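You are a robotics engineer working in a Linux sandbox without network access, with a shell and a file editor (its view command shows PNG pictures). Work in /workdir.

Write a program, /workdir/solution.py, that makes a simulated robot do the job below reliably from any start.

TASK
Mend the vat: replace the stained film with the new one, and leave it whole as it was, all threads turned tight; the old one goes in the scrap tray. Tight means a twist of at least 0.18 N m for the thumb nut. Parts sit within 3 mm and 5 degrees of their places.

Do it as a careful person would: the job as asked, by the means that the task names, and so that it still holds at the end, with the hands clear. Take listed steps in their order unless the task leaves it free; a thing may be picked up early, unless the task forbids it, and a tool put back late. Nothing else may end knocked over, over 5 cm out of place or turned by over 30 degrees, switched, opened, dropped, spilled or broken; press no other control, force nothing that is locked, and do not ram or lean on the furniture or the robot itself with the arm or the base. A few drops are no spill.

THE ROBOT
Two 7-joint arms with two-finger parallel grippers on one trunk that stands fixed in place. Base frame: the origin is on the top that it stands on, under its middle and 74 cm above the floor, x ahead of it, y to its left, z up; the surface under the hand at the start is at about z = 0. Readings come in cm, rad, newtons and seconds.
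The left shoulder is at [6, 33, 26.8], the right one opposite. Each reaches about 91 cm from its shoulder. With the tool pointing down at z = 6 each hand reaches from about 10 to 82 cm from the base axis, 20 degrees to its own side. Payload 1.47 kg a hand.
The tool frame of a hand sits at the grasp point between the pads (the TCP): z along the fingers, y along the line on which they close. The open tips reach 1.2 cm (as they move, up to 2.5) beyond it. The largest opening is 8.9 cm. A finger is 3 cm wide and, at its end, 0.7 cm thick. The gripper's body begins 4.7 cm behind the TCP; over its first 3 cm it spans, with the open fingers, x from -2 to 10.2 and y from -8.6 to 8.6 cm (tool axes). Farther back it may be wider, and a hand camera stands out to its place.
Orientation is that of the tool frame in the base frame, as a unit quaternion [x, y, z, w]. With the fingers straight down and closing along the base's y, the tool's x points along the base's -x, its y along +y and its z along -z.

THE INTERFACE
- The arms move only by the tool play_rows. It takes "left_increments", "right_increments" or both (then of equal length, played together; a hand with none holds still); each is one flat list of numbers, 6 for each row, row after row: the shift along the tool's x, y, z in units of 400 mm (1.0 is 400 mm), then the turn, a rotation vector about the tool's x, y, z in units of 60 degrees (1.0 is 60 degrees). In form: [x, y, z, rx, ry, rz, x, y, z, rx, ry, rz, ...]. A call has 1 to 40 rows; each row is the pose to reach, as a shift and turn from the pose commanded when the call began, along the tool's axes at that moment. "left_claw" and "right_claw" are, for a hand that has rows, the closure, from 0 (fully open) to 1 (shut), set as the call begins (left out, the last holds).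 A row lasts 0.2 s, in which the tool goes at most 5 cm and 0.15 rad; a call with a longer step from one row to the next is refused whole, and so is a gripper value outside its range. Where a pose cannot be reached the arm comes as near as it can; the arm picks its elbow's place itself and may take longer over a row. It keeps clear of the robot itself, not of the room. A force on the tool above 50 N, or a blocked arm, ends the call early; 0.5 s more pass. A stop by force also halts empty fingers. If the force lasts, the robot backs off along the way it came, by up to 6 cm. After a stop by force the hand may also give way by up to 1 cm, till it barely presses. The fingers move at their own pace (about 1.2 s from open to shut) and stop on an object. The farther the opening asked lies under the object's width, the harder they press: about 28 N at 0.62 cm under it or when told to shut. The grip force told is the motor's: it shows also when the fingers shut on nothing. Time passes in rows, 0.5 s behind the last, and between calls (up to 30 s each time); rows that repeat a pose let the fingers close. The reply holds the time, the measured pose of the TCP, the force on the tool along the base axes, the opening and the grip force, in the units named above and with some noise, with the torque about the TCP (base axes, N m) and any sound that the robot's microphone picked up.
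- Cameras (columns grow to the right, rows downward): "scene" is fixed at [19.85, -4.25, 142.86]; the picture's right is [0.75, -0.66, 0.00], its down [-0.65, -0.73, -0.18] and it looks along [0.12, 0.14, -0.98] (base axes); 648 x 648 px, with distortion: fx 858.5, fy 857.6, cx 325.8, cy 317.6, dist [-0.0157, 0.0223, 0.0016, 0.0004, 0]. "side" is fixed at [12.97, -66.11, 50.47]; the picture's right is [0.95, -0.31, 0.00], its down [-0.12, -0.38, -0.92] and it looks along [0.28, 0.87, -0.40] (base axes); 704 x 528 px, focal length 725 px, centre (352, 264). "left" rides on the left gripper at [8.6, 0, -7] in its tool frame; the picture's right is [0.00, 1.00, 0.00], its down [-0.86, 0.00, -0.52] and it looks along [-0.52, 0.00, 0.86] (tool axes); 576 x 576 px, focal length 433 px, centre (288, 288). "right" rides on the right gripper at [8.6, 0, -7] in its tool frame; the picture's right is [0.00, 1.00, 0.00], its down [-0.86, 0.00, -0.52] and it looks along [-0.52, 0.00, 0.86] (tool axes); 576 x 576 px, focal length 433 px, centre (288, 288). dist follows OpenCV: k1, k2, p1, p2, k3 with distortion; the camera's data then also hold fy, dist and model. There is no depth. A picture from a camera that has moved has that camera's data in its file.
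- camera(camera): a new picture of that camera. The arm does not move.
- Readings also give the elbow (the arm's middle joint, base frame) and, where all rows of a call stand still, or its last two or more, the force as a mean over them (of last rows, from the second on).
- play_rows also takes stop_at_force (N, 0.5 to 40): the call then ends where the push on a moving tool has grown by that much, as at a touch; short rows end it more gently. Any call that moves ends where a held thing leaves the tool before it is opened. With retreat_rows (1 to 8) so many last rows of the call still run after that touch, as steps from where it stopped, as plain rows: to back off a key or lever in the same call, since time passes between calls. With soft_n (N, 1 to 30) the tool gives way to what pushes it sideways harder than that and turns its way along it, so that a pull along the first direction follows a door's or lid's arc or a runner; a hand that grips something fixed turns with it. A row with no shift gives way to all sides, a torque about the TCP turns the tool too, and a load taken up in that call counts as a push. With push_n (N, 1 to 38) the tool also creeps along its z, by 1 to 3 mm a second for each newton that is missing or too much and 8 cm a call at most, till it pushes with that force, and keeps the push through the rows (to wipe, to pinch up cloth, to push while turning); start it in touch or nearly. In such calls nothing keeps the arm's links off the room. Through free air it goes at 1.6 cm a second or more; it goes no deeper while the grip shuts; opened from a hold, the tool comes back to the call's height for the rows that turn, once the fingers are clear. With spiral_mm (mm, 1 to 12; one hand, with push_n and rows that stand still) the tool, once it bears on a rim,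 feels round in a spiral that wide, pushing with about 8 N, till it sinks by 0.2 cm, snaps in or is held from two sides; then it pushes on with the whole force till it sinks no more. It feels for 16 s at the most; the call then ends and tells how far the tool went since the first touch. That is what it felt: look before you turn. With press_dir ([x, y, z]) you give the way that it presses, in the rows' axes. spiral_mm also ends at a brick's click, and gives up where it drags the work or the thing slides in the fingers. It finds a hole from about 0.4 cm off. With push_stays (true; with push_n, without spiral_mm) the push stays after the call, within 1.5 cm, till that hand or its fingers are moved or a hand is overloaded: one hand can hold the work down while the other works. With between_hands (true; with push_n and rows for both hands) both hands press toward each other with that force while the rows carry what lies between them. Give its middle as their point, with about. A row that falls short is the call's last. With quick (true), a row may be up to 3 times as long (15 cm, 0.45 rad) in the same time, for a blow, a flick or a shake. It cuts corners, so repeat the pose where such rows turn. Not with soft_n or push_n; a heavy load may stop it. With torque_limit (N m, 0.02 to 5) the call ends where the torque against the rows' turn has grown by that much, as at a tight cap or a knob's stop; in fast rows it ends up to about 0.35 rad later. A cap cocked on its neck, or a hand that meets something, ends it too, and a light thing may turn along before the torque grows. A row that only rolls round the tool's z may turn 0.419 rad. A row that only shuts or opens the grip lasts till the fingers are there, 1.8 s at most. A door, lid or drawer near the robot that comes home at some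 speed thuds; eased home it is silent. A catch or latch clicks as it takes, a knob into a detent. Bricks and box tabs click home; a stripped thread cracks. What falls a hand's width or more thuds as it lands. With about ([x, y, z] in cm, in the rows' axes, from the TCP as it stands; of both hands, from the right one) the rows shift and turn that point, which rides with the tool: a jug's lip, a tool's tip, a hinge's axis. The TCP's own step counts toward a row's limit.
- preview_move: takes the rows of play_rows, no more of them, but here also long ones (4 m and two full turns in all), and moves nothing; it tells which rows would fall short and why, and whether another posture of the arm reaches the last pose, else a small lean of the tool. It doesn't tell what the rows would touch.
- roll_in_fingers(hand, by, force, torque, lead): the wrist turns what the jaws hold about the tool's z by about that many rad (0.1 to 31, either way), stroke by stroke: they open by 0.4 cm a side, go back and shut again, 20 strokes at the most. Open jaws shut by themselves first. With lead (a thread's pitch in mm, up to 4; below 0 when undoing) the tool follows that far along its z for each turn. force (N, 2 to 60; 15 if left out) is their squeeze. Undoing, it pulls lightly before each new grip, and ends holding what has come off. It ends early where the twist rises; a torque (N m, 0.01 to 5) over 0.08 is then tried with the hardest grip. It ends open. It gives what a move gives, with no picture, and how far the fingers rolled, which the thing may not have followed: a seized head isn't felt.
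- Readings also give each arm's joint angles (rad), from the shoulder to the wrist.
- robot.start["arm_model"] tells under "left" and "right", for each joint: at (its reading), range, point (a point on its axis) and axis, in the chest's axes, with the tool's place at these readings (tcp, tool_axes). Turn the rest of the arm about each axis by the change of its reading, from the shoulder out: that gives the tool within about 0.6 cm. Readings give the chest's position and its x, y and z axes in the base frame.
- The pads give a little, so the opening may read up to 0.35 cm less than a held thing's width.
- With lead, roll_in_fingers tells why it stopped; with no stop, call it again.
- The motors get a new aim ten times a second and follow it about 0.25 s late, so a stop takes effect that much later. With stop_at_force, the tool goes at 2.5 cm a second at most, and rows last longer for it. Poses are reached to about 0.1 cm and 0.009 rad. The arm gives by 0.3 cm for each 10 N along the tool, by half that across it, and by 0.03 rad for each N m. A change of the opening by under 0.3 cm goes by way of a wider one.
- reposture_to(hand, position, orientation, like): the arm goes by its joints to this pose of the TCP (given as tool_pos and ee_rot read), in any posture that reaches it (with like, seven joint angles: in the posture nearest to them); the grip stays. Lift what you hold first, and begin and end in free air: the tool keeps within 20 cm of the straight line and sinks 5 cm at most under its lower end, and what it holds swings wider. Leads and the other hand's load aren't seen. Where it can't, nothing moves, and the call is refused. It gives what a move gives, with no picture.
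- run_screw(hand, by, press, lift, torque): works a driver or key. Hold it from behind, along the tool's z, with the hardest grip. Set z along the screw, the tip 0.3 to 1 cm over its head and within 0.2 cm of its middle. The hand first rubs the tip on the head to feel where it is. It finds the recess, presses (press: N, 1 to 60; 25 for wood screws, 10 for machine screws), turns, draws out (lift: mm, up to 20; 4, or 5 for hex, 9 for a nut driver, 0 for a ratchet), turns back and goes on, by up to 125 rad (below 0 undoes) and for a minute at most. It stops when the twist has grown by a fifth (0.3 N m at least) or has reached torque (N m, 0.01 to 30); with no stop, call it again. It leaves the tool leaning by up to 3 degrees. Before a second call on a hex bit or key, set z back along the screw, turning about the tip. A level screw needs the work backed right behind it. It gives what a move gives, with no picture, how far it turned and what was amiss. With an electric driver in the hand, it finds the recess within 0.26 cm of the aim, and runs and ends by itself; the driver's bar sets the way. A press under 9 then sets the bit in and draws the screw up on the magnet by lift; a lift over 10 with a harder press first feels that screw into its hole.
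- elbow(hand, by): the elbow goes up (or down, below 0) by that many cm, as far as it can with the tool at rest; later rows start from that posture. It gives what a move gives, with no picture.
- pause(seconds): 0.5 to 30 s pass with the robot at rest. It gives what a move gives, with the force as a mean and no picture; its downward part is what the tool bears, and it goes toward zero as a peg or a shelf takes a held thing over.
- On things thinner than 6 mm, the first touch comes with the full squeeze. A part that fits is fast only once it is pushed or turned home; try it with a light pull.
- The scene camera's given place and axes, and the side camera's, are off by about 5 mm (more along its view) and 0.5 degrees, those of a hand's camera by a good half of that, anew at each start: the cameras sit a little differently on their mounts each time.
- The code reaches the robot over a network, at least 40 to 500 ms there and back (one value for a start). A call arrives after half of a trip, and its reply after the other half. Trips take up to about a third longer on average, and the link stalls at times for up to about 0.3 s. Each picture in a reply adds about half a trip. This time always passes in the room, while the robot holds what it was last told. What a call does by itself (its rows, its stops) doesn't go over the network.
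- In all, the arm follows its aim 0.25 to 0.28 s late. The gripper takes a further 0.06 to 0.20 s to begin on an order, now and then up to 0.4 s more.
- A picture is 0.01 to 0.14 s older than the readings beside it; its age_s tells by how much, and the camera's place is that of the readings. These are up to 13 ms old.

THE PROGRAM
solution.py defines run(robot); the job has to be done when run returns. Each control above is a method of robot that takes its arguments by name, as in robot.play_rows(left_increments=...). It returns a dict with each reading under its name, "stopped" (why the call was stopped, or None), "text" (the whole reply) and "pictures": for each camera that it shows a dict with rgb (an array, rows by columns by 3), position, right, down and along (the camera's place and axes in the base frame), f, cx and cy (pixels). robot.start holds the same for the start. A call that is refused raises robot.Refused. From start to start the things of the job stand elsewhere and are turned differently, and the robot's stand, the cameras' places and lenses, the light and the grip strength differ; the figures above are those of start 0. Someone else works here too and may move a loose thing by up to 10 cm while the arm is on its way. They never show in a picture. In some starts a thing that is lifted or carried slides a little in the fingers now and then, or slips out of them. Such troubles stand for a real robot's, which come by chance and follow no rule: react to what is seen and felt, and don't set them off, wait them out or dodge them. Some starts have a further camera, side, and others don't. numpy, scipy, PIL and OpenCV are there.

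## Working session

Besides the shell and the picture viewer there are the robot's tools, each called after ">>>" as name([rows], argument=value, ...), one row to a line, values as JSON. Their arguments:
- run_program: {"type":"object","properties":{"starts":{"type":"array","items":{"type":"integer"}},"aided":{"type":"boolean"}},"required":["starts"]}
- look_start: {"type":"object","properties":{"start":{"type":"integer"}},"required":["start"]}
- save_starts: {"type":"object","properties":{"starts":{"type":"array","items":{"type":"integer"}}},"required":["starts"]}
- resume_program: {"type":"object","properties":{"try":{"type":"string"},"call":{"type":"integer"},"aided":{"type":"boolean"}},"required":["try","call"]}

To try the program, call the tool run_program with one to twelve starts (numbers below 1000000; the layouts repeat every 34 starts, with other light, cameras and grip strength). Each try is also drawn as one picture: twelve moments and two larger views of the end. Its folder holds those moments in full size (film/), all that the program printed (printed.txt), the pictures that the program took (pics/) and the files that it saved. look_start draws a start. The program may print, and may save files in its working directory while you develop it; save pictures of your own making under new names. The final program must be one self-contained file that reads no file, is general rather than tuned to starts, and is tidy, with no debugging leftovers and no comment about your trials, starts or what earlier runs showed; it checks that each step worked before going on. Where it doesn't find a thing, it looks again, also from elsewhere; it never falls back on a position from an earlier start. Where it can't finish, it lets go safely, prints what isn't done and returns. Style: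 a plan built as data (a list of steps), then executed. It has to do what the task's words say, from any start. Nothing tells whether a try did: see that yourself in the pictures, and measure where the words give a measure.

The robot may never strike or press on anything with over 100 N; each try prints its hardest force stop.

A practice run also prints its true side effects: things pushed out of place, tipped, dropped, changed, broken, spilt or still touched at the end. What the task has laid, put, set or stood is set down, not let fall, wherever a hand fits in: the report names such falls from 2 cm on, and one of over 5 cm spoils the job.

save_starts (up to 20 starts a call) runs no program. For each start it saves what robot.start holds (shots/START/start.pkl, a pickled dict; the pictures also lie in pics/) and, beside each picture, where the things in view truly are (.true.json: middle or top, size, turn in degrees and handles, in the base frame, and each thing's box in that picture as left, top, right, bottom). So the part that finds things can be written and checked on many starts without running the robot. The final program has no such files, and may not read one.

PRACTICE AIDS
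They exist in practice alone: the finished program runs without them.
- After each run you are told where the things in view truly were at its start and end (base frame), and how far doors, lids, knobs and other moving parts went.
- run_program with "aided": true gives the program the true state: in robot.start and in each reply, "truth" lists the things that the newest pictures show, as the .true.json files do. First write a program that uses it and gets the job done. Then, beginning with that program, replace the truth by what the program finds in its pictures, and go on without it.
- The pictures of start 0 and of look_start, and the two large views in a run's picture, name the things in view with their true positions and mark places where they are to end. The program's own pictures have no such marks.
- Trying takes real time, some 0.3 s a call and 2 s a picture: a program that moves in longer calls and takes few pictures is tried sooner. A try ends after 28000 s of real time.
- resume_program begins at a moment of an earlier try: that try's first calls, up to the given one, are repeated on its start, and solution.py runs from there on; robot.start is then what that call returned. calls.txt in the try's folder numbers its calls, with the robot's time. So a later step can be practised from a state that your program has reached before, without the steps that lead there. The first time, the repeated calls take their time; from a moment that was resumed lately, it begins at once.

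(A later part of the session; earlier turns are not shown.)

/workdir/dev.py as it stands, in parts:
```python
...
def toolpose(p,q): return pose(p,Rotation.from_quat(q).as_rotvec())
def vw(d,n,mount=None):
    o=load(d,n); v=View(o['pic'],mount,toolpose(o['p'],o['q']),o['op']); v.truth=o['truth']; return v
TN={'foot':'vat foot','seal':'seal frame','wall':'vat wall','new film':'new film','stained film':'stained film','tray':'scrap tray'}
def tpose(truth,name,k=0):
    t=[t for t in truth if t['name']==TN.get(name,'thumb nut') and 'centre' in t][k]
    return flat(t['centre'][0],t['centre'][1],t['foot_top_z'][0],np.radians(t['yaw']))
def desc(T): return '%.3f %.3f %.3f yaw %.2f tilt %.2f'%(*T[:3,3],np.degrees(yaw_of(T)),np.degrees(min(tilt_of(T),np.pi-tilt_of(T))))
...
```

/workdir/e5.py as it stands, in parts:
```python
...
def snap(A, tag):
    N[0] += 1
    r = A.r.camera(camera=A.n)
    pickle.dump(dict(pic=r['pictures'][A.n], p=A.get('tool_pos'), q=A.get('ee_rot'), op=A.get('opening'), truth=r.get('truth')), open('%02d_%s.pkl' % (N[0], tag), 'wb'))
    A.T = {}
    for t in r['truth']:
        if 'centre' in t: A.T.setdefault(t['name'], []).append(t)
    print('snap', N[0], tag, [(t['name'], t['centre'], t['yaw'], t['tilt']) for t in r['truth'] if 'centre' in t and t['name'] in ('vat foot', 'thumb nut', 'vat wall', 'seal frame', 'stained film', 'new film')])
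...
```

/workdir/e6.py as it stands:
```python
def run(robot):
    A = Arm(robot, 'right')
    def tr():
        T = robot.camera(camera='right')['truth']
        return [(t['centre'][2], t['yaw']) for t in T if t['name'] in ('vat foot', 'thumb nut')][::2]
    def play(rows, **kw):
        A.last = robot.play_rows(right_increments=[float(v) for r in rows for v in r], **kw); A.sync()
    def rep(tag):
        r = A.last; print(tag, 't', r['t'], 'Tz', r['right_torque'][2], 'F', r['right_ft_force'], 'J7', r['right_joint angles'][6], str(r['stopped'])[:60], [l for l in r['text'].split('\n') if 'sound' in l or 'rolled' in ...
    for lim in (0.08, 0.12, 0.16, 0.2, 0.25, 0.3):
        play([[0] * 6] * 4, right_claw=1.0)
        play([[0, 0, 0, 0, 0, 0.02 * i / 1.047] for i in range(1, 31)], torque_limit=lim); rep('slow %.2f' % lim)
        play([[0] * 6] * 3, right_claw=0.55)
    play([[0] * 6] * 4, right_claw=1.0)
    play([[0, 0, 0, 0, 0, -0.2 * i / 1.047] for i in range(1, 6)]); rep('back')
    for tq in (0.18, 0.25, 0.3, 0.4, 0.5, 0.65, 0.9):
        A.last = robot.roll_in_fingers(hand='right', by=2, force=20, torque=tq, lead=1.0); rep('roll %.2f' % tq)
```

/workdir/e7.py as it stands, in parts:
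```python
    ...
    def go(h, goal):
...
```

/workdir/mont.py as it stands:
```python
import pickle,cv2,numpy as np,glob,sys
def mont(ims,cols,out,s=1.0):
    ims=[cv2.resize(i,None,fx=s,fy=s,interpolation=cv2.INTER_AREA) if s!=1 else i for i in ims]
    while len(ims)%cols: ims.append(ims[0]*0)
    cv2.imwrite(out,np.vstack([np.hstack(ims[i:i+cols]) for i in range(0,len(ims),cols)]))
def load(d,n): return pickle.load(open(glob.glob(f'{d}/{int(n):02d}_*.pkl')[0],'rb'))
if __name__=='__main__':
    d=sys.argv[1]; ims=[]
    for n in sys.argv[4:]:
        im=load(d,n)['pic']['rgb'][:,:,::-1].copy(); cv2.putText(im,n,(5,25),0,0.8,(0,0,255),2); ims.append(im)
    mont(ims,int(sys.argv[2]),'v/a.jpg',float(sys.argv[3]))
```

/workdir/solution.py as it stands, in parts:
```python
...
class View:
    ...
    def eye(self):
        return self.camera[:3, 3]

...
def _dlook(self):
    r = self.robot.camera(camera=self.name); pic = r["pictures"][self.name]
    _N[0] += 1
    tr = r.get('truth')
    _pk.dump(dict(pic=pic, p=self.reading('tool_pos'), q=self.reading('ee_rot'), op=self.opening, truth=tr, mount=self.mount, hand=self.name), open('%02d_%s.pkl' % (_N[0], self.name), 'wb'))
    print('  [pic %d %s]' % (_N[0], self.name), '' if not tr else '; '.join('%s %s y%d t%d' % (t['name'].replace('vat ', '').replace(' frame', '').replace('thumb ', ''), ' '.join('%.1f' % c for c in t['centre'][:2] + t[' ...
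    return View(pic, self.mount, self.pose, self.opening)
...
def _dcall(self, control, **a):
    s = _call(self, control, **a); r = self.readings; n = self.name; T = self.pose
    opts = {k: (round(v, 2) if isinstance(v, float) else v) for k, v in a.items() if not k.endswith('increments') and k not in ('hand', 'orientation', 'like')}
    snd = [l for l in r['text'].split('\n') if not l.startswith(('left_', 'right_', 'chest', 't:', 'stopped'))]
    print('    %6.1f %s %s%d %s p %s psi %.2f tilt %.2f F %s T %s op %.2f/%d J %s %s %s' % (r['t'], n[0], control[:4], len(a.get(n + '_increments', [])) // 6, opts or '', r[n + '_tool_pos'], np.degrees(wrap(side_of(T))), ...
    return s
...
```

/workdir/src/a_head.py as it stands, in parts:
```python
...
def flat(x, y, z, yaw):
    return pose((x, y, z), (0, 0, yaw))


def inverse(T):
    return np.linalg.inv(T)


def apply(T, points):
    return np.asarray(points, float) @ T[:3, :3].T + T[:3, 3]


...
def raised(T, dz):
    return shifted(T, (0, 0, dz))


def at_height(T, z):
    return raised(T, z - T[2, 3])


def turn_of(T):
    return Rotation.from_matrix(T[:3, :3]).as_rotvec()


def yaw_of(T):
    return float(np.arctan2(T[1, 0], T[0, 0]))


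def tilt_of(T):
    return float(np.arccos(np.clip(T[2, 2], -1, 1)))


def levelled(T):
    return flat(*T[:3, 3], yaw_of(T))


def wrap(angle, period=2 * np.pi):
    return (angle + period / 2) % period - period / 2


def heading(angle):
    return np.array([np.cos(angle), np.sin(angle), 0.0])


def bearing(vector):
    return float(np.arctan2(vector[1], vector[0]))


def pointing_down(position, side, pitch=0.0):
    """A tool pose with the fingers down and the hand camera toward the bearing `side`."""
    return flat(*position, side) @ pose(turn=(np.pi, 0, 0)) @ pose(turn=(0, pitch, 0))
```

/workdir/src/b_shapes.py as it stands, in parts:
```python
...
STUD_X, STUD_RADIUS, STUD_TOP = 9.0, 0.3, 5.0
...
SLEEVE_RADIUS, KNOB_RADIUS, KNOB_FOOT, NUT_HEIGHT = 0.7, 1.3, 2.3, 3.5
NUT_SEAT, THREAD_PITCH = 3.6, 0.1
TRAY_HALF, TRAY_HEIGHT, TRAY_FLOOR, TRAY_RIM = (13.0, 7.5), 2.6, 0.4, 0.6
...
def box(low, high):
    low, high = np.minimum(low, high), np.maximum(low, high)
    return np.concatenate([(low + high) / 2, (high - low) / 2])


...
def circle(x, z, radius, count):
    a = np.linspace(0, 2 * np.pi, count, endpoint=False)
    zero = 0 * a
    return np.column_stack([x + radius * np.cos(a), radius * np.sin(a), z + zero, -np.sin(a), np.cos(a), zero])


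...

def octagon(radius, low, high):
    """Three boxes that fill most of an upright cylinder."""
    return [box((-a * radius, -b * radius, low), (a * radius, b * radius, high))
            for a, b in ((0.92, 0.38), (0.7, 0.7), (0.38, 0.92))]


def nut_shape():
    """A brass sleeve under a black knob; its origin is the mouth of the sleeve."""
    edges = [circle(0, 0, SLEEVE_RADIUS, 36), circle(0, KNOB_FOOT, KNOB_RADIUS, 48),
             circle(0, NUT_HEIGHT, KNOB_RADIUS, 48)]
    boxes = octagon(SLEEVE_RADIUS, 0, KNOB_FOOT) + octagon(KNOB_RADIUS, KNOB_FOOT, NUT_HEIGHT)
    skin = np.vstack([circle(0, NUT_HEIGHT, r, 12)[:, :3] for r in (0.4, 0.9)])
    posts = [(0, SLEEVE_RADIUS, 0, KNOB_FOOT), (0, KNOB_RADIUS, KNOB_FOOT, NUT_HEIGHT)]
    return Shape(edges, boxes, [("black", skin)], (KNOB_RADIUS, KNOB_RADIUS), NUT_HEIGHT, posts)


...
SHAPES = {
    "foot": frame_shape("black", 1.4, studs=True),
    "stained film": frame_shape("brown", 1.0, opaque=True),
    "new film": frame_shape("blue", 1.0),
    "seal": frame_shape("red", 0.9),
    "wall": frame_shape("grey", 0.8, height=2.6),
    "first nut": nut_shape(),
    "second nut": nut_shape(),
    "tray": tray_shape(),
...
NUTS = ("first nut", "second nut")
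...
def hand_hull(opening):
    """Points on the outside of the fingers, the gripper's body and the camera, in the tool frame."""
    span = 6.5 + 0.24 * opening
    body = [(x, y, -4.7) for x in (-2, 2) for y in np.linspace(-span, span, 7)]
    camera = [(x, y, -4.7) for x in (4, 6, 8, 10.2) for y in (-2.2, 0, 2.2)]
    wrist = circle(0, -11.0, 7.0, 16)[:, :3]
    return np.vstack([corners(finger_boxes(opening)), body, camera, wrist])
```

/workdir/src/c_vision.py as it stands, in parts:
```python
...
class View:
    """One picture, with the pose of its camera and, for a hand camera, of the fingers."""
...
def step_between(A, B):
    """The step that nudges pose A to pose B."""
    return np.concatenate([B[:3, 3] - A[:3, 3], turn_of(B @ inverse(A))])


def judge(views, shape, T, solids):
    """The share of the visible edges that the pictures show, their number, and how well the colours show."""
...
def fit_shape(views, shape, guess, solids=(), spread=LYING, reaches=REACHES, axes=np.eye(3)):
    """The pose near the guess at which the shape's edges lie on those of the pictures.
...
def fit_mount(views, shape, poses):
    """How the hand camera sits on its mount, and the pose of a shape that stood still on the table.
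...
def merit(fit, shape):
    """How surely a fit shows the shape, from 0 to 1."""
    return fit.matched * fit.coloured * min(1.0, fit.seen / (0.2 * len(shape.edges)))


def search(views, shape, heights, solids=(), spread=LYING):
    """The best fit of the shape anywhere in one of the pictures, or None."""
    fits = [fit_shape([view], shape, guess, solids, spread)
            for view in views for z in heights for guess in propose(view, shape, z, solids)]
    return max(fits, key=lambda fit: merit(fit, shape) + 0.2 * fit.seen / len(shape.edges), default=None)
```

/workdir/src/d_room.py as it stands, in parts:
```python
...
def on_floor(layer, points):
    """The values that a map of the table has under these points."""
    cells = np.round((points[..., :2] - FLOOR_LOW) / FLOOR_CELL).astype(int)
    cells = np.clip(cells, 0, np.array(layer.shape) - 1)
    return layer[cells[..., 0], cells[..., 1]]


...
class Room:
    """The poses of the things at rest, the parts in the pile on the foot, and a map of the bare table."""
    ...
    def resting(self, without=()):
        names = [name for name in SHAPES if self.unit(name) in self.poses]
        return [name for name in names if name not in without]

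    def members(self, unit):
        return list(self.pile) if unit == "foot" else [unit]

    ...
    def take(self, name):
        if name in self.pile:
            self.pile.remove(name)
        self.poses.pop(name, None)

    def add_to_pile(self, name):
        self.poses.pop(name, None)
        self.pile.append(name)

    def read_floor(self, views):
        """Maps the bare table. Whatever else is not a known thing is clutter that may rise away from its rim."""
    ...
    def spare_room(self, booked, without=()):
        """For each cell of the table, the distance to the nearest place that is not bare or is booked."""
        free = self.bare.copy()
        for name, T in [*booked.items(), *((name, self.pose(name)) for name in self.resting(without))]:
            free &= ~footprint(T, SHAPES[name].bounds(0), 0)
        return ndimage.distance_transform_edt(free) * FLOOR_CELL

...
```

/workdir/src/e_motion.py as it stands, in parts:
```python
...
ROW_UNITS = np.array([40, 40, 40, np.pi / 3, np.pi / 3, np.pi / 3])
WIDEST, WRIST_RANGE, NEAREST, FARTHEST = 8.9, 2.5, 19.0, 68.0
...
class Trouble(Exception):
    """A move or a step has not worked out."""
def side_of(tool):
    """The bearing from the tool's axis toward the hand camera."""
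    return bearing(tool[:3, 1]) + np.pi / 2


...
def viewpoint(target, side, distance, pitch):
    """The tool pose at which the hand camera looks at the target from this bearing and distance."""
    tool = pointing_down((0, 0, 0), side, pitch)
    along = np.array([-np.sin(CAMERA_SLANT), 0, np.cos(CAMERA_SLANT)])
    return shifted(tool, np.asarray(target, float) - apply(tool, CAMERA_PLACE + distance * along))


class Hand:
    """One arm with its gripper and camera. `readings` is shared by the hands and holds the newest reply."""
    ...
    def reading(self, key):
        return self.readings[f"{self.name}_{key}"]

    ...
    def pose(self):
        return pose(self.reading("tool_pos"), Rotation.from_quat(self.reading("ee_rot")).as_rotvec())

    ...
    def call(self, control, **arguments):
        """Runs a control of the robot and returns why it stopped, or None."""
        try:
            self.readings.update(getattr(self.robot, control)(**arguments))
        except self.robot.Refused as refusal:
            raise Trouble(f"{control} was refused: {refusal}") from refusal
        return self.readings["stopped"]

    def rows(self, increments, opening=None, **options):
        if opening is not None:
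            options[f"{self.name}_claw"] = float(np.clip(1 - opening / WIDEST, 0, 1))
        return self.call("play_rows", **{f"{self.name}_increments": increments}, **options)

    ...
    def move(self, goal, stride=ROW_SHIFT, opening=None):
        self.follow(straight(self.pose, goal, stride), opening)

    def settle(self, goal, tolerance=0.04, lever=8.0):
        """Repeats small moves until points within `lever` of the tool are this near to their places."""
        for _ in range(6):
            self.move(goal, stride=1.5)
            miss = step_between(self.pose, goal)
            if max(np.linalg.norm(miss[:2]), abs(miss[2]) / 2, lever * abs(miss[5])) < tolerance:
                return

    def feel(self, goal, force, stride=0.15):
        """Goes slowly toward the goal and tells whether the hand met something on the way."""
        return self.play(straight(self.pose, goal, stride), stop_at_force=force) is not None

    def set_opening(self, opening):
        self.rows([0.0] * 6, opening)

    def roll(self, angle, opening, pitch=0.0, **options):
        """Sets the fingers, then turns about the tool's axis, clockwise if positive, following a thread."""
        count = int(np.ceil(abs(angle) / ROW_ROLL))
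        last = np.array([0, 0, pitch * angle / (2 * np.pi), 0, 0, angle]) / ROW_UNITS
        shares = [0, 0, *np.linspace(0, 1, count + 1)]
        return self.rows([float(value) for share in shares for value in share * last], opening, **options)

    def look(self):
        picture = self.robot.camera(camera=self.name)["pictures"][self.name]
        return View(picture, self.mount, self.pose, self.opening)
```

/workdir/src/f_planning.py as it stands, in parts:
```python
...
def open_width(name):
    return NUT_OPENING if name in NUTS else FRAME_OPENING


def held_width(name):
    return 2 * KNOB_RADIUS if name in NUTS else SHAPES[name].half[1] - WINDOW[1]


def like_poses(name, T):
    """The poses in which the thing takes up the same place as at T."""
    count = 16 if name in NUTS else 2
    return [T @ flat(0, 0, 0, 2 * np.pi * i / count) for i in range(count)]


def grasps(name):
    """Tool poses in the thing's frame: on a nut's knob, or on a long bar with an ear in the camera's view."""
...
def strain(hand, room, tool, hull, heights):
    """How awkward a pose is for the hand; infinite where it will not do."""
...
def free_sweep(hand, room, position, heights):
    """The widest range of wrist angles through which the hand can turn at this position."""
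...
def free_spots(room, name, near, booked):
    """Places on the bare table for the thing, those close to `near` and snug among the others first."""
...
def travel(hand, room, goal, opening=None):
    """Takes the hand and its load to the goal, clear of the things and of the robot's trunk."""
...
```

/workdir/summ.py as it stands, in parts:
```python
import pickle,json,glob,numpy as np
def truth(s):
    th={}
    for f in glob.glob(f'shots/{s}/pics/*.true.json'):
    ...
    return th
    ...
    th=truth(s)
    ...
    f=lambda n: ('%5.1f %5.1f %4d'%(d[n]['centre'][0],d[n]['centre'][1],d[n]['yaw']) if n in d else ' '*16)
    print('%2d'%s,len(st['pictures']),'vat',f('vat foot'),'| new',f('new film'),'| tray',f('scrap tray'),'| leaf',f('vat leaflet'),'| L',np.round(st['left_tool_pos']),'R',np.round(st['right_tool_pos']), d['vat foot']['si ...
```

View /workdir/v/a.jpg

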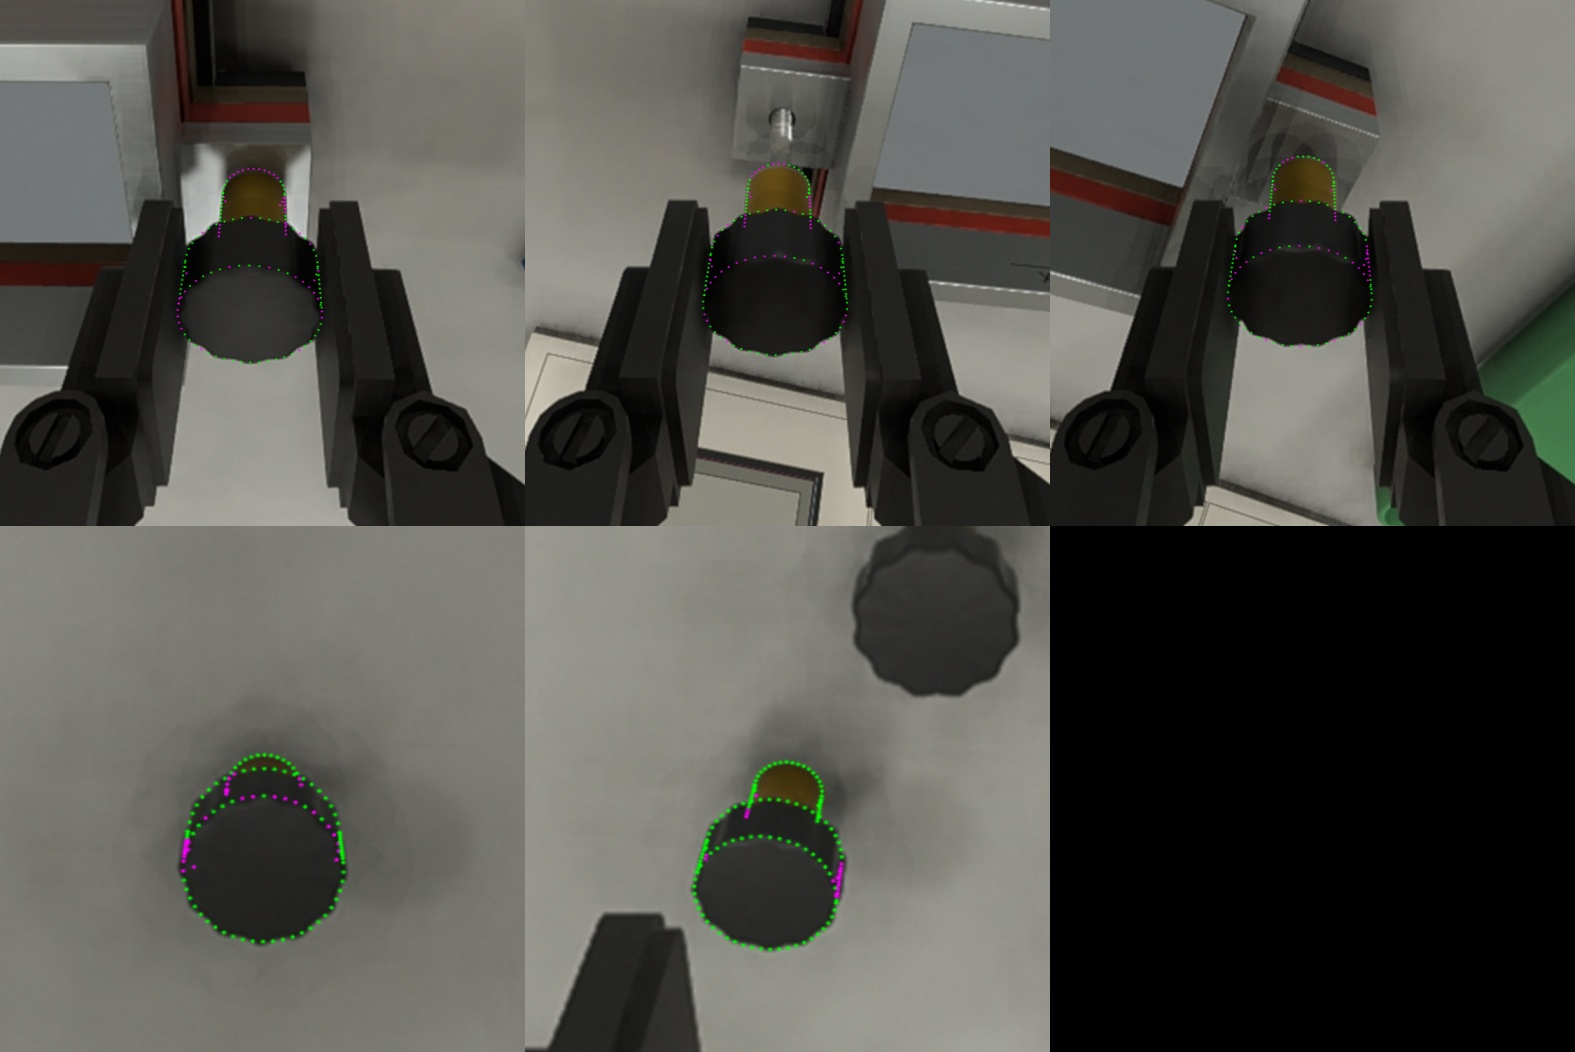

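```bash
cd /workdir; python3 - <<'E'
s=open('src/b_shapes.py').read()
a=s.index('def octagon'); b=s.index('def nut_shape')
s=s[:a]+'''def round_boxes(radius, low, high):
    """Boxes that fill most of an upright cylinder."""
    reaches = [radius * heading(angle)[:2] for angle in np.radians([12, 28, 45, 62, 78])]
    return [box((*-reach, low), (*reach, high)) for reach in reaches]


'''+s[b:]
s=s.replace("octagon(","round_boxes(")
s=s.replace('''    skin = np.vstack([circle(0, NUT_HEIGHT, r, 12)[:, :3] for r in (0.4, 0.9)])
''','''    skins = [("black", np.vstack([circle(0, NUT_HEIGHT, radius, 12)[:, :3] for radius in (0.4, 0.9)])),
             ("brass", np.vstack([circle(0, z, SLEEVE_RADIUS - 0.05, 16)[:, :3] for z in (0.4, 0.8, 1.2)]))]
''')
s=s.replace('[("black", skin)], (KNOB','skins, (KNOB')
open('src/b_shapes.py','w').write(s)
E
cat > src/g_job.py <<'E'
# ---------------------------------------------------------------- the job

SURE, LIKELY = 0.75, 0.5
SURVEY = (("right", -34), ("left", 34), ("left", 11), ("right", -11))
WIDER_SURVEY = (("right", -50), ("left", 50))
ROUGH = np.array([3, 3, 0.3, 1e-4, 1e-4, 0.3])
CALIBRATION = ((-2.1, 27, 0.2), (-1.05, 22, 0.55), (0.0, 34, 0.3), (1.05, 27, 0.0), (2.1, 25, 0.3))
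HELD_FRAME = np.array([0.5, 0.03, 0.3, 0.02, 0.1, 0.005])
HELD_NUT = np.array([0.2, 0.03, 0.02, 0.003, 0.02, 1e-4])
LOOK_HEIGHT = 9.0
THREAD_TURNS, FINAL_TWIST = 6.0, 0.36
NUDGES = [(0, 0), (0, 0), (0.07, 0), (-0.07, 0), (0, 0.07), (0, -0.07)]


def note(*words):
    pass


class Job:
    def __init__(self, robot):
        self.robot = robot
        readings = dict(robot.start)
        self.hands = {name: Hand(robot, readings, name) for name in ("right", "left")}
        self.room = Room([hand.base for hand in self.hands.values()])
        self.active = None
        self.booked = {}
        self.missing = []

    # ---- looking

    def survey_view(self, name, y):
        hand = self.hands[name]
        travel(hand, self.room, viewpoint((26, y, 0), 0, 48, 0.1), opening=0.5)
        return hand.look()

    def survey(self):
        """Finds the vat, the new film and the tray, and maps the bare table."""
        views = []
        for name, y in SURVEY:
            if abs(y) < 20:
                self.switch_to(self.hands[name])
            views.append(self.survey_view(name, y))
        for unit in ("foot", "new film", "tray"):
            if not self.spot(views, unit):
                views += self.more_views()
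                if not self.spot(views, unit):
                    raise Trouble(f"the {unit} is nowhere to be seen")
        self.room.read_floor(views)

    def more_views(self):
        views = []
        for name, y in WIDER_SURVEY:
            self.switch_to(self.hands[name])
            views.append(self.survey_view(name, y))
        return views

    def spot(self, views, unit):
        """Looks for a thing all over these pictures, taken from afar."""
        shape = self.room.shape(unit)
        fit = search(views, shape, [0], self.room.solids(without=self.room.members(unit)), ROUGH)
        note("spot", unit, fit)
        if fit is None or merit(fit, shape) < LIKELY:
            return False
        self.room.note(unit, at_height(fit.pose, 0))
        return True

    def switch_to(self, hand):
        """Puts the other hand out of the way."""
        if self.active not in (None, hand):
            self.rest(self.active)
        self.active = hand

    def rest(self, hand):
        side = np.sign(hand.base[1])
        travel(hand, self.room, pointing_down((22, 52 * side, 30), side))

    def engage(self, hand):
        self.switch_to(hand)
        if hand.mount is None:
            self.calibrate(hand)

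    def calibrate(self, hand):
        """Finds how the hand's camera sits on its mount by looking at the vat from several sides."""
        room, views, poses = self.room, [], []
        shape, solids = room.shape("foot"), room.solids(without=room.pile)
        hull, heights = hand_hull(NUT_OPENING), room.heights(SIDE_MARGIN)
        for wrist, distance, pitch in CALIBRATION[::1 if hand.last_joint < 0 else -1]:
            middle = apply(room.poses["foot"], (0, 0, 2))
            away = bearing(middle - hand.base)
            stances = [viewpoint(middle, away + wrist * k, distance + more, lean)
                       for k in (1, 0.85, 0.7) for more in (0, 5) for lean in (pitch, 0.55, 0.2, 0.0)]
            costs = [strain(hand, room, T, hull, heights) + i for i, T in enumerate(stances)]
            if min(costs) == np.inf:
                continue
            travel(hand, room, stances[np.argmin(costs)], opening=NUT_OPENING)
            view = hand.look()
            fit = search([view], shape, [0], solids, ROUGH)
            note("calibrate", fit)
            if fit is None or merit(fit, shape) < 0.4:
                continue
            if poses and np.linalg.norm(fit.pose[:2, 3] - poses[-1][:2, 3]) > 2:
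                views, poses = [], []
            room.note("foot", at_height(fit.pose, 0))
            views.append(view)
            poses.append(at_height(room.poses["foot"], fit.pose[2, 3]))
        if len(views) < 3:
            self.missing.append("foot")
            raise Trouble("the vat did not show from enough sides")
        mount, T = fit_mount(views, shape, poses)
        matches = [judge([view], shape, T, solids).matched for view in views]
        note("mount", hand.name, mount[:3, 3], turn_of(mount), T, matches)
        if min(matches) < 0.6:
            raise Trouble("the views of the vat do not agree")
        hand.mount = mount
        room.note("foot", at_height(T, 0))

    def hiding(self, hand, unit):
        """All that may hide a thing from the hand's camera."""
        solids = self.room.solids(without=self.room.members(unit))
        return solids + ([(hand.pose @ hand.grip, SHAPES[hand.load].boxes)] if hand.load else [])

    def sight(self, hand, view, unit):
        """Brings the pose of a thing up to date from a picture and tells whether it showed."""
        shape, solids, known = self.room.shape(unit), self.hiding(hand, unit), self.room.poses[unit]
        fits = [fit_shape([view], shape, known, solids)]
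        if merit(fits[0], shape) < SURE:
            fits.append(search([view], shape, [known[2, 3]], solids))
        fit = max(filter(None, fits), key=lambda fit: merit(fit, shape))
        note("sight", unit, fit, len(fits))
        if merit(fit, shape) < LIKELY:
            return False
        self.room.note(unit, fit.pose)
        return True

    def confirm(self, hand, unit, view=None):
        """Makes sure that a thing is where it was last seen, give or take a little."""
        before = self.room.poses[unit]
        if not self.sight(hand, view or hand.look(), unit):
            self.missing.append(unit)
            raise Trouble(f"the {unit} is not where it was")
        step = step_between(before, self.room.poses[unit])
        if np.linalg.norm(step[:3]) > 2 or (unit not in NUTS and abs(step[5]) > 0.1):
            raise Trouble(f"the {unit} has moved")

    def find(self, unit):
        """Looks for a thing from above, first near its last place and then all over the table."""
        room = self.room
        place = at_height(room.poses[unit], 0)[:3, 3]
        hull, heights = hand_hull(WIDEST), room.heights(SIDE_MARGIN)
        for distance, wrists in ((36, (0, 0.6, -0.6)), (40, (1.5, 2.0)), (40, (-1.5, -2.0))):
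            stances = [(hand, viewpoint(place, bearing(place - hand.base) + wrist, distance, pitch))
                       for hand in self.hands.values() for wrist in wrists for pitch in (0.45, 0.25, 0.05)]
            costs = [strain(hand, room, T, hull, heights) + self.effort(hand) for hand, T in stances]
            if min(costs) < np.inf:
                hand, tool = stances[np.argmin(costs)]
                self.switch_to(hand)
                travel(hand, room, tool, opening=WIDEST)
                if self.sight(hand, hand.look(), unit):
                    return
        for name, y in SURVEY + WIDER_SURVEY:
            self.switch_to(self.hands[name])
            if self.spot([self.survey_view(name, y)], unit):
                return
        raise Trouble(f"the {unit} is nowhere to be seen")

    def check_load(self, hand):
        """Looks at how the thing lies in the fingers, and returns the picture."""
        name, shape = hand.load, SHAPES[hand.load]
        if hand.opening > held_width(name) - 0.45:
            view = hand.look()
            tool, spread = hand.pose, HELD_NUT if name in NUTS else HELD_FRAME
            fit = fit_shape([view], shape, tool @ hand.grip, (), spread, axes=tool[:3, :3])
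            note("held", name, fit, step_between(hand.grip, inverse(tool) @ fit.pose))
            if merit(fit, shape) > 0.4:
                hand.grip = inverse(tool) @ fit.pose
                return view
            raise Trouble(f"the {name} does not lie in the fingers as it should")
        self.lose(hand)
        raise Trouble(f"the {name} has left the fingers")

    def lose(self, hand):
        name = hand.load
        self.room.poses[name] = at_height(levelled(hand.pose @ hand.grip), 0)
        self.missing.append(name)
        hand.load = None

    # ---- choosing

    def effort(self, hand):
        """The cost of bringing this hand to work."""
        return 15 * (hand is not self.active) + 25 * (hand.mount is None)

    def best_target(self, hand, name, grip, targets, heights):
        """The least strain at which the hand can put the thing down with this grip, and the target for it."""
        hull = hand_hull(open_width(name))
        tools = [target @ inverse(grip) for target in targets]
        costs = [strain(hand, self.room, tool, hull, heights) + abs(hand.wrist(tool)) for tool in tools]
        return min(costs), targets[np.argmin(costs)]

    def best_grasp(self, name, targets):
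        """The cost, the hand and the grasp that suit both the thing's place and one of the targets."""
        room, hull = self.room, hand_hull(open_width(name))
        heights = room.heights(0.4, without=room.members(room.unit(name)))
        at_targets = room.heights(0.4, without=[*room.pile, name])
        options = []
        for hand, grasp in itertools.product(self.hands.values(), grasps(name)):
            tool = room.pose(name) @ grasp
            cost = strain(hand, room, tool, hull, heights) + abs(hand.wrist(tool)) + self.effort(hand)
            if cost < np.inf:
                cost += self.best_target(hand, name, inverse(grasp), targets, at_targets)[0]
            options.append((cost, hand, grasp))
        return min(options, key=lambda option: option[0])

    def book(self, names, booked):
        """Places on the table for all these things, or None if there is no room for them."""
        if not names:
            return booked
        name, room = names[0], self.room
        spots = list(itertools.islice(free_spots(room, name, room.pose(name)[:3, 3], booked), 25))
        costs = [self.best_grasp(name, like_poses(name, spot)[::2 if name in NUTS else 1])[0] + 0.5 * i
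                 for i, spot in enumerate(spots)]
        for i in np.argsort(costs)[:8]:
            rest = self.book(names[1:], {**booked, name: spots[i]}) if costs[i] < np.inf else None
            if rest:
                return rest
        return None

    def parking_place(self, name):
        """The place booked for the thing; all places are booked anew if it is no longer free."""
        spot = self.booked.get(name)
        if spot is not None:
            spare = self.room.spare_room({}, without=[name])
            if on_floor(spare, apply(spot, SHAPES[name].hull)).min() > 1.5:
                return spot
        waiting = [other for other in ("wall", "seal", *NUTS) if other in self.room.pile and other != name]
        order = sorted([name, *waiting], key=lambda other: other in NUTS)
        self.booked = self.book(order, {}) or self.book([name], {}) or {}
        note("booked", self.booked)
        if name not in self.booked:
            raise Trouble(f"there is no room on the table for the {name}")
        return self.booked[name]

    # ---- handling

    def descend(self, hand, goal):
        if hand.feel(goal, 4.0, stride=0.5):
            raise Trouble(f"the {hand.name} hand met something on its way down")

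    def reach_for(self, hand, name, grasp):
        """Puts the open fingers round the thing, after a look at it from above."""
        self.engage(hand)
        room = self.room
        travel(hand, room, raised(room.pose(name) @ grasp, LOOK_HEIGHT), opening=open_width(name))
        self.confirm(hand, room.unit(name))
        tool = room.pose(name) @ grasp
        hand.move(raised(tool, LOOK_HEIGHT - 3))
        self.descend(hand, tool)
        hand.settle(tool, 0.07)

    def take_hold(self, hand, name):
        hand.set_opening(max(0.0, held_width(name) - 1.0))
        if abs(hand.opening - held_width(name)) > 0.4:
            raise Trouble(f"the fingers did not close on the {name}")

    def lift(self, hand, name, resting):
        """Lifts the gripped thing from the pose `resting`, off the studs if it is on them."""
        top = STUD_TOP + TOP_MARGIN + 0.3 if name in self.room.pile else resting[2, 3] + 2.0
        grip = inverse(hand.pose) @ resting
        if hand.feel(raised(hand.pose, top - resting[2, 3]), 9.0, stride=0.5):
            hand.move(resting @ inverse(grip), stride=0.5)
            raise Trouble(f"the {name} does not come free")
        hand.load, hand.grip = name, grip
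        self.room.take(name)
        self.check_load(hand)

    def fetch(self, name, targets):
        """Picks the thing up, unless it is held already; returns the hand and the target that suits its grip."""
        hand = self.active
        if hand.load is None:
            if name in NUTS and name in self.room.pile:
                hand = self.unscrew(name)
            else:
                cost, hand, grasp = self.best_grasp(name, targets)
                if cost == np.inf:
                    raise Trouble(f"no hand can take the {name} to its place")
                self.reach_for(hand, name, grasp)
                self.take_hold(hand, name)
                self.lift(hand, name, self.room.pose(name))
        heights = self.room.heights(0.4, without=self.room.pile)
        cost, target = self.best_target(hand, name, hand.grip, targets, heights)
        if cost == np.inf:
            raise Trouble(f"the {hand.name} hand cannot take the {name} to its place")
        return hand, target

    def carry(self, hand, target, height):
        """Brings the load over the target, to this height, and returns a picture from there."""
        try:
            travel(hand, self.room, at_height(target, height) @ inverse(hand.grip))
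        except Trouble:
            self.check_load(hand)
            raise
        return self.check_load(hand)

    def let_go(self, hand):
        hand.set_opening(open_width(hand.load))
        hand.load = None
        hand.move(raised(hand.pose, LOOK_HEIGHT))

    def set_down(self, hand, target):
        """Lowers the load, which hangs over the target, until it touches, and lets go."""
        name, tool = hand.load, target @ inverse(hand.grip)
        self.descend(hand, raised(tool, 0.7))
        if not hand.feel(raised(tool, -0.8), 2.0, stride=0.12):
            raise Trouble(f"the {name} met nothing to stand on")
        self.room.poses[name] = at_height(levelled(hand.pose @ hand.grip), target[2, 3])
        self.let_go(hand)
        self.confirm(hand, name)

    def aim_at_seat(self, hand, view, target):
        """The seat nearest to the target, from the foot's own edges in the picture."""
        room, name = self.room, hand.load
        offset = inverse(room.poses["foot"]) @ target
        self.confirm(hand, "foot", view)
        solids = self.hiding(hand, "foot") + [(room.seat(part), SHAPES[part].boxes) for part in room.pile[1:]]
        fit = fit_shape([view], SHAPES["foot"], room.poses["foot"], solids, reaches=(3, 2, 2, 2))
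        note("foot alone", fit, step_between(room.poses["foot"], fit.pose))
        if fit.matched > 0.5 and fit.seen > 60:
            room.note("foot", fit.pose)
        return room.poses["foot"] @ offset

    def slip_over_studs(self, hand, target):
        """Brings the load's holes over the studs' ends and returns the pose of its seat."""
        for attempt, (x, y) in enumerate(NUDGES):
            view = self.carry(hand, target, STUD_TOP + 1.6)
            target = self.aim_at_seat(hand, view, target)
            tool = at_height(target @ pose((x, y, 0)), STUD_TOP) @ inverse(hand.grip)
            hand.settle(raised(tool, 0.35), 0.03, lever=0 if hand.load in NUTS else 10)
            met = hand.feel(raised(tool, -0.5), 2.5, stride=0.1)
            note("insert", attempt, met, step_between(tool, hand.pose))
            if not met or hand.pose[2, 3] < tool[2, 3] - 0.35:
                return target
            hand.move(raised(hand.pose, 1.6))
        raise Trouble(f"the {hand.load} does not go over the studs")

    # ---- nuts

    def best_sweep(self, name):
        """The hand that can turn the nut with the fewest strokes, and the ends of its wrist's sweep."""
        room = self.room
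        position = apply(room.seat(name), grasps(name)[0][:3, 3])
        heights, options = room.heights(0.8, without=room.pile), []
        for hand in self.hands.values():
            low, high = free_sweep(hand, room, position, heights)
            tool = pointing_down(position, bearing(position - hand.base) + (low + high) / 2)
            cost = strain(hand, room, tool, hand_hull(NUT_OPENING), heights) + self.effort(hand)
            options.append((cost + 100 / (high - low + 1e-3) if high - low > 0.6 else np.inf, hand, (low, high)))
        cost, hand, sweep = min(options, key=lambda option: option[0])
        note("sweep", name, cost, hand.name, sweep)
        if cost == np.inf:
            raise Trouble(f"no hand can turn the {name}")
        return hand, sweep

    def nut_pose(self, hand, name, wrist):
        """The nut in its seat, turned so that its first grasp has the wrist at this angle."""
        seat = self.room.seat(name)[:3, 3]
        return flat(*seat, bearing(seat - hand.base) + wrist)

    def turn_left(self, hand, sweep, way):
        """How far the hand can still turn clockwise (way 1) or back (way -1)."""
        wrist = hand.wrist(hand.pose, hand.last_joint)
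        return max(0.0, min(way * (wrist - sweep[way < 0]), 2.9 + way * hand.last_joint))

    def wind_back(self, hand, sweep, way):
        """Opens the fingers and goes to where a stroke this way begins, if there is much to gain."""
        angle = self.turn_left(hand, sweep, -way)
        if angle > self.turn_left(hand, sweep, way) and hand.roll(-way * angle, NUT_OPENING):
            raise Trouble("the hand was stopped while it turned back")

    def stroke(self, hand, sweep, way, most=np.inf, **options):
        """Turns the nut as far as the wrist allows; returns the angle and whether the stroke was stopped."""
        self.wind_back(hand, sweep, way)
        angle, before = min(most, self.turn_left(hand, sweep, way)), hand.wrist(hand.pose, hand.last_joint)
        stopped = hand.roll(way * max(angle, 0.05), 2 * KNOB_RADIUS - 0.9, THREAD_PITCH, **options)
        if abs(hand.opening - 2 * KNOB_RADIUS) > 0.4:
            raise Trouble("the fingers are not on the nut")
        return way * (before - hand.wrist(hand.pose, hand.last_joint)), stopped

    def unscrew(self, name):
        """Turns the nut off its stud and lifts it; returns the hand that holds it."""
        hand, sweep = self.best_sweep(name)
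        self.engage(hand)
        wrist = float(np.clip(-1.0, sweep[0] + 0.1, sweep[1] - 0.1))
        self.reach_for(hand, name, inverse(self.room.seat(name)) @ self.nut_pose(hand, name, wrist) @ grasps(name)[0])
        turned, needed = 0.0, 2 * np.pi * (THREAD_TURNS + 0.4)
        for _ in range(100):
            angle, stopped = self.stroke(hand, sweep, -1, most=needed - turned + 0.3)
            turned += angle
            if stopped or turned > 2 * np.pi * (THREAD_TURNS + 4):
                break
            if turned >= needed:
                start = hand.pose
                if not hand.feel(raised(start, 0.5), 3.0, stride=0.1):
                    self.lift(hand, name, hand.pose @ inverse(grasps(name)[0]))
                    return hand
                hand.move(start)
                needed += 2 * np.pi * 0.7
        raise Trouble(f"the {name} does not come off its stud")

    def run_down(self, hand, sweep):
        """Turns the nut, which sits on the start of its thread, until it is nearly home."""
        turned, free = 0.0, 2 * np.pi * (THREAD_TURNS - 1)
        for _ in range(100):
            options = {"torque_limit": 0.15} if turned > free - 0.3 else {}
            angle, stopped = self.stroke(hand, sweep, 1, most=np.inf if options else free - turned, **options)
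            turned += angle
            if stopped or turned > 2 * np.pi * (THREAD_TURNS + 2):
                return

    def tighten(self, hand, name, sweep):
        for _ in range(12):
            self.wind_back(hand, sweep, 1)
            stopped = hand.call("roll_in_fingers", hand=hand.name, by=min(2.0, self.turn_left(hand, sweep, 1)),
                                force=20, torque=FINAL_TWIST, lead=10 * THREAD_PITCH)
            if stopped and "twist" in stopped:
                return
        raise Trouble(f"the {name} does not get tight")

    # ---- the steps of the plan

    def put_aside(self, name):
        """Sets the part down on a bare place of the table."""
        if name in self.room.poses:
            return
        spot = self.parking_place(name)
        hand, target = self.fetch(name, like_poses(name, spot))
        self.carry(hand, target, CARRY_HEIGHT)
        self.set_down(hand, target)

    def scrap(self, name):
        """Lays the part in the tray."""
        room = self.room
        targets = [T for y in (1, -1) for T in like_poses(name, room.poses["tray"] @ pose((0, y, TRAY_FLOOR)))]
        hand, target = self.fetch(name, targets)
        offset = inverse(room.poses["tray"]) @ target
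        self.confirm(hand, "tray", self.carry(hand, target, CARRY_HEIGHT + 0.5))
        target = room.poses["tray"] @ offset
        self.carry(hand, target, CARRY_HEIGHT)
        self.set_down(hand, target)

    def stack(self, name):
        """Puts the frame over the studs, onto the pile."""
        room = self.room
        if name not in room.pile:
            hand, target = self.fetch(name, like_poses(name, room.seat(name))[:2 if "film" in name else 1])
            target = self.slip_over_studs(hand, target)
            tool = target @ inverse(hand.grip)
            if not hand.feel(raised(tool, 0.6), 6.0, stride=0.4):
                hand.feel(raised(tool, -0.5), 3.0, stride=0.12)
            note("seated", step_between(tool, hand.pose))
            if hand.pose[2, 3] > tool[2, 3] + 0.3:
                raise Trouble(f"the {name} sticks on the studs")
            room.add_to_pile(name)
            self.let_go(hand)
        self.confirm(self.active, "foot")

    def screw_on(self, name):
        """Puts the nut on its stud and turns it tight."""
        hand, sweep = self.best_sweep(name)
        wrists = np.linspace(max(sweep[0] + 0.1, -1.5), min(sweep[1] - 0.1, 2.0), 5)
        self.engage(hand)
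        hand, target = self.fetch(name, [self.nut_pose(hand, name, wrist) for wrist in wrists])
        target = self.slip_over_studs(hand, target)
        hand.feel(raised(hand.pose, -0.8), 3.0, stride=0.1)
        note("on thread", hand.pose @ hand.grip)
        self.room.add_to_pile(name)
        hand.load = None
        self.run_down(hand, sweep)
        self.tighten(hand, name, sweep)
        hand.set_opening(NUT_OPENING)
        hand.move(raised(hand.pose, LOOK_HEIGHT))
        self.confirm(hand, "foot")

    def stand_clear(self):
        self.rest(self.active)

    def recover(self):
        """Gets the hand into free air after a step has failed, and finds what has gone missing."""
        hand = self.active
        if hand is not None and hand.load is None:
            hand.set_opening(min(max(hand.opening + 1.3, FRAME_OPENING), WIDEST))
            hand.move(at_height(hand.pose, max(hand.pose[2, 3], 14)), stride=1.0)
        while self.missing:
            self.find(self.missing[0])
            self.missing.pop(0)


PLAN = [
    ("look over the table", Job.survey, ()),
    ("take off the first nut", Job.put_aside, ("first nut",)),
    ("take off the second nut", Job.put_aside, ("second nut",)),
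    ("take off the wall", Job.put_aside, ("wall",)),
    ("take off the seal", Job.put_aside, ("seal",)),
    ("lay the stained film in the scrap tray", Job.scrap, ("stained film",)),
    ("put on the new film", Job.stack, ("new film",)),
    ("put on the seal", Job.stack, ("seal",)),
    ("put on the wall", Job.stack, ("wall",)),
    ("screw the first nut tight", Job.screw_on, ("first nut",)),
    ("screw the second nut tight", Job.screw_on, ("second nut",)),
    ("take the hands away", Job.stand_clear, ()),
]
ATTEMPTS = 4


def run(robot):
    job = Job(robot)
    for index, (title, step, arguments) in enumerate(PLAN):
        note("STEP", title)
        for attempt in range(ATTEMPTS):
            try:
                if attempt:
                    job.recover()
                step(job, *arguments)
                break
            except Trouble as trouble:
                print(f"{title}: {trouble}")
                note("TROUBLE", trouble)
        else:
            print("Not done: " + "; ".join(title for title, _, _ in PLAN[index:]))
            return
    print("The vat is mended.")
E
cat > dbg.py <<'E'
# ---- development only
import pickle as _pk
_N = [0]
_LOG = open('log.txt', 'w')
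def _fmt(w):
    if isinstance(w, Fit): return '%s m%.2f n%d c%.2f' % (_fmt(w.pose), w.matched, w.seen, w.coloured)
    if isinstance(w, dict): return '{' + ', '.join(k + ' ' + _fmt(v) for k, v in w.items()) + '}'
    if isinstance(w, np.ndarray) and w.shape == (4, 4): return '<%.2f %.2f %.2f y%.1f t%.1f>' % (*w[:3, 3], np.degrees(yaw_of(w)), np.degrees(tilt_of(w)))
    if isinstance(w, np.ndarray) and w.shape == (6,): return '(%.2f %.2f %.2f | %.2f %.2f %.2f)' % (*w[:3], *np.degrees(w[3:]))
    if isinstance(w, (np.ndarray, list, tuple)): return str(np.round(np.array(w, float), 3).tolist())
    if isinstance(w, float): return '%.2f' % w
    return str(w)
def note(*words):
    _LOG.write(' '.join(_fmt(w) for w in words) + '\n'); _LOG.flush()
def _dlook(self):
    r = self.robot.camera(camera=self.name); pic = r["pictures"][self.name]
    _N[0] += 1
    tr = r.get('truth')
    _pk.dump(dict(pic=pic, p=self.reading('tool_pos'), q=self.reading('ee_rot'), op=self.opening, truth=tr, mount=self.mount, hand=self.name, load=self.load, grip=self.grip, poses=dict(_J[0].room.poses) if _J else None, pile=list(_J[0].room.pile) if _J else None), open('%02d_%s.pkl' % (_N[0], self.name), 'wb'))
    note('  [pic %d %s]' % (_N[0], self.name), '' if not tr else '; '.join('%s %s y%d%s' % (t['name'].replace('vat ', '').replace(' frame', '').replace('thumb ', '').replace(' film', '').replace('scrap ', ''), ' '.join('%.1f' % c for c in t['centre'][:2] + t['foot_top_z'][:1]), t['yaw'], ' t%d' % t['tilt'] if t['tilt'] else '') for t in tr if 'centre' in t and t['name'] in ('vat foot', 'thumb nut', 'vat wall', 'seal frame', 'stained film', 'new film', 'scrap tray')))
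    return View(pic, self.mount, self.pose, self.opening)
Hand.look = _dlook
_J = []
_init = Job.__init__
def _dinit(self, robot): _init(self, robot); _J.append(self)
Job.__init__ = _dinit
_call = Hand.call
def _dcall(self, control, **a):
    s = _call(self, control, **a); r = self.readings; n = self.name; T = self.pose
    opts = ' '.join('%s=%s' % (k.replace(n + '_', '').replace('stop_at_', ''), round(v, 2) if isinstance(v, float) else v) for k, v in a.items() if not k.endswith('increments') and k not in ('hand', 'orientation', 'like'))
    snd = [l for l in r['text'].split('\n') if not l.startswith(('left_', 'right_', 'chest', 't:', 'stopped', 'left joints', 'right joints'))]
    note('    %6.1f %s %s%d %s p %s psi %.2f tilt %.1f F %s T %s op %.2f/%d J %s %s %s' % (r['t'], n[0], control[:4], len(a.get(n + '_increments', [])) // 6, opts, r[n + '_tool_pos'], np.degrees(wrap(side_of(T))), 180 - np.degrees(tilt_of(T)), r[n + '_ft_force'], r[n + '_torque'], self.opening, r[n + '_gripper_force'], np.round(r[n + '_joint angles'], 1)[[0, 2, 6]].tolist(), 'STOP ' + s if s else '', snd or ''))
    return s
Hand.call = _dcall
E
cat > fake.py <<'E'
"""dry run of the planning with a kinematic fake robot and an oracle in place of vision"""
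from dev import *
import summ,time
class Fake:
    class Refused(Exception): pass
    def __init__(s,start):
        s.start=start; s.t=0; s.r={k:v for k,v in start.items() if k!='pictures'}
        s.T={n:toolpose(start[n+'_tool_pos'],start[n+'_ee_rot']) for n in('left','right')}
    def play_rows(s,**a):
        n='left' if 'left_increments' in a else 'right'
        rows=np.array(a[n+'_increments']).reshape(-1,6)*ROW_UNITS; assert len(rows)<=40
        prev=np.eye(4); base=np.array([6,33 if n=='left' else -33,0]); sense=1 if n=='left' else -1
        J=list(s.r[n+'_joint angles'])
        for r in rows:
            P=pose(r[:3],r[3:]); d=inverse(prev)@P; tv=turn_of(d)
            assert np.linalg.norm(d[:3,3])<=5 and (np.linalg.norm(tv)<=0.15 or (np.linalg.norm(tv[:2])<1e-6 and abs(tv[2])<0.419)),d
            prev=P; T=s.T[n]@P; w=side_of(T)-bearing(T[:3,3]-base); J[6]=J[6]+wrap(sense*w-J[6]); assert abs(J[6])<3.05
            s.t+=0.2
        s.T[n]=T; s.t+=0.7
        s.r[n+'_joint angles']=J; s.r[n+'_tool_pos']=list(T[:3,3]); s.r[n+'_ee_rot']=list(Rotation.from_matrix(T[:3,:3]).as_quat()); s.r['stopped']=None
        if n+'_claw' in a:
            op=8.9*(1-a[n+'_claw']); s.r[n+'_opening']=2.6 if 1.5<op<1.8 else 0.9 if op<0.1 else op
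        if a.get('stop_at_force')==2.0 or 'torque_limit' in a: s.r['stopped']='touch'
        return s.r
    def roll_in_fingers(s,**a): s.r['stopped']='twist'; return s.r
def dry(d,sn,verbose=False):
    start=pickle.load(open(f'shots/{sn%34}/start.pkl','rb')); rob=Fake(start)
    vs=[vw(d,n) for n in range(1,5 if glob.glob(d+'/04_*') else 4)]; tr=sum([v.truth for v in vs],[])
    job=Job(rob); log=[]
    for u in ('foot','new film','tray'): job.room.note(u,tpose(tr,u))
    job.room.read_floor(vs)
    Hand.look=lambda s:None; Job.sight=lambda *a:True; Job.check_load=lambda *a:None
    Job.calibrate=lambda s,h:setattr(h,'mount',1); Job.aim_at_seat=lambda s,h,v,t:t
    for name,y in SURVEY:
        if abs(y)<20: job.switch_to(job.hands[name])
        job.survey_view(name,y)
    out=''
    for title,step,args in PLAN[1:]:
        t0=rob.t; c0=time.time()
        try: step(job,*args)
        except Trouble as e: out+=' !!%s: %s'%(title,e); break
        out+=' %s%d/%.0f'%(job.active.name[0],rob.t-t0,time.time()-c0)
        if 'seal' in job.room.poses and 'new film' in job.room.poses: h=job.room.heights(0)
    print(sn,'%.0f'%rob.t,out)
    return h if 'h' in dir() else job.room.heights(0)
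if __name__=='__main__':
    ims=[]
    for d in sys.argv[1:]:
        h=dry(d,int(d.split('start')[1]))
        im=np.dstack([np.clip(h*12,0,255),np.clip(h*40,0,255)*(h<8),(h>0)*120]).astype(np.uint8)[::-1,::-1]
        ims.append(cv2.resize(im,None,fx=1.5,fy=1.5,interpolation=cv2.INTER_NEAREST))
    mont(ims,3,'v/a.jpg')
E
python3 fake.py runs/010_start{0,1,2,4,8,9,13,16,21,26,33}
```

```text
0 106  r83/77 !!take off the second nut: there is no room on the table for the second nut
1 501  r83/2 r83/0 r20/0 r22/0 r24/0 r25/0 r25/0 r21/0 r78/0 r82/0 r9/1
2 546  r83/3 r93/0 r26/0 r30/0 r27/0 r25/0 r33/0 r30/0 r79/0 r86/1 r6/1
4 517  l92/3 l83/0 l22/0 l24/0 l27/0 l28/0 l27/0 l24/0 l78/0 l81/0 l4/0
8 538  l100/2 l83/0 l23/0 l25/0 l26/0 r28/1 l32/1 l26/0 l84/0 l79/0 l4/0
9 522  r83/2 r83/0 r21/0 l33/2 l26/1 l27/0 l28/1 l21/0 r83/1 r79/1 r10/1
13 515  r83/2 r83/0 r20/0 l32/1 l27/0 l27/0 l27/0 l22/0 l82/1 l81/0 l3/0
16 529  l105/2 l83/0 l21/0 l21/0 l25/0 l26/0 l24/0 l22/0 l88/0 l82/0 l4/1
21 506  r83/2 r84/0 r21/0 l30/0 l24/0 l25/0 l25/0 l25/0 l77/0 l82/0 l3/0
26 597  r82/3 l137/2 l22/0 l26/1 l27/1 l25/0 l29/1 l26/1 l79/0 l112/0 l5/0
33 552  l108/2 l86/0 l22/0 l23/0 l27/0 l27/0 l27/0 l22/0 l97/1 l81/0 l4/0
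```

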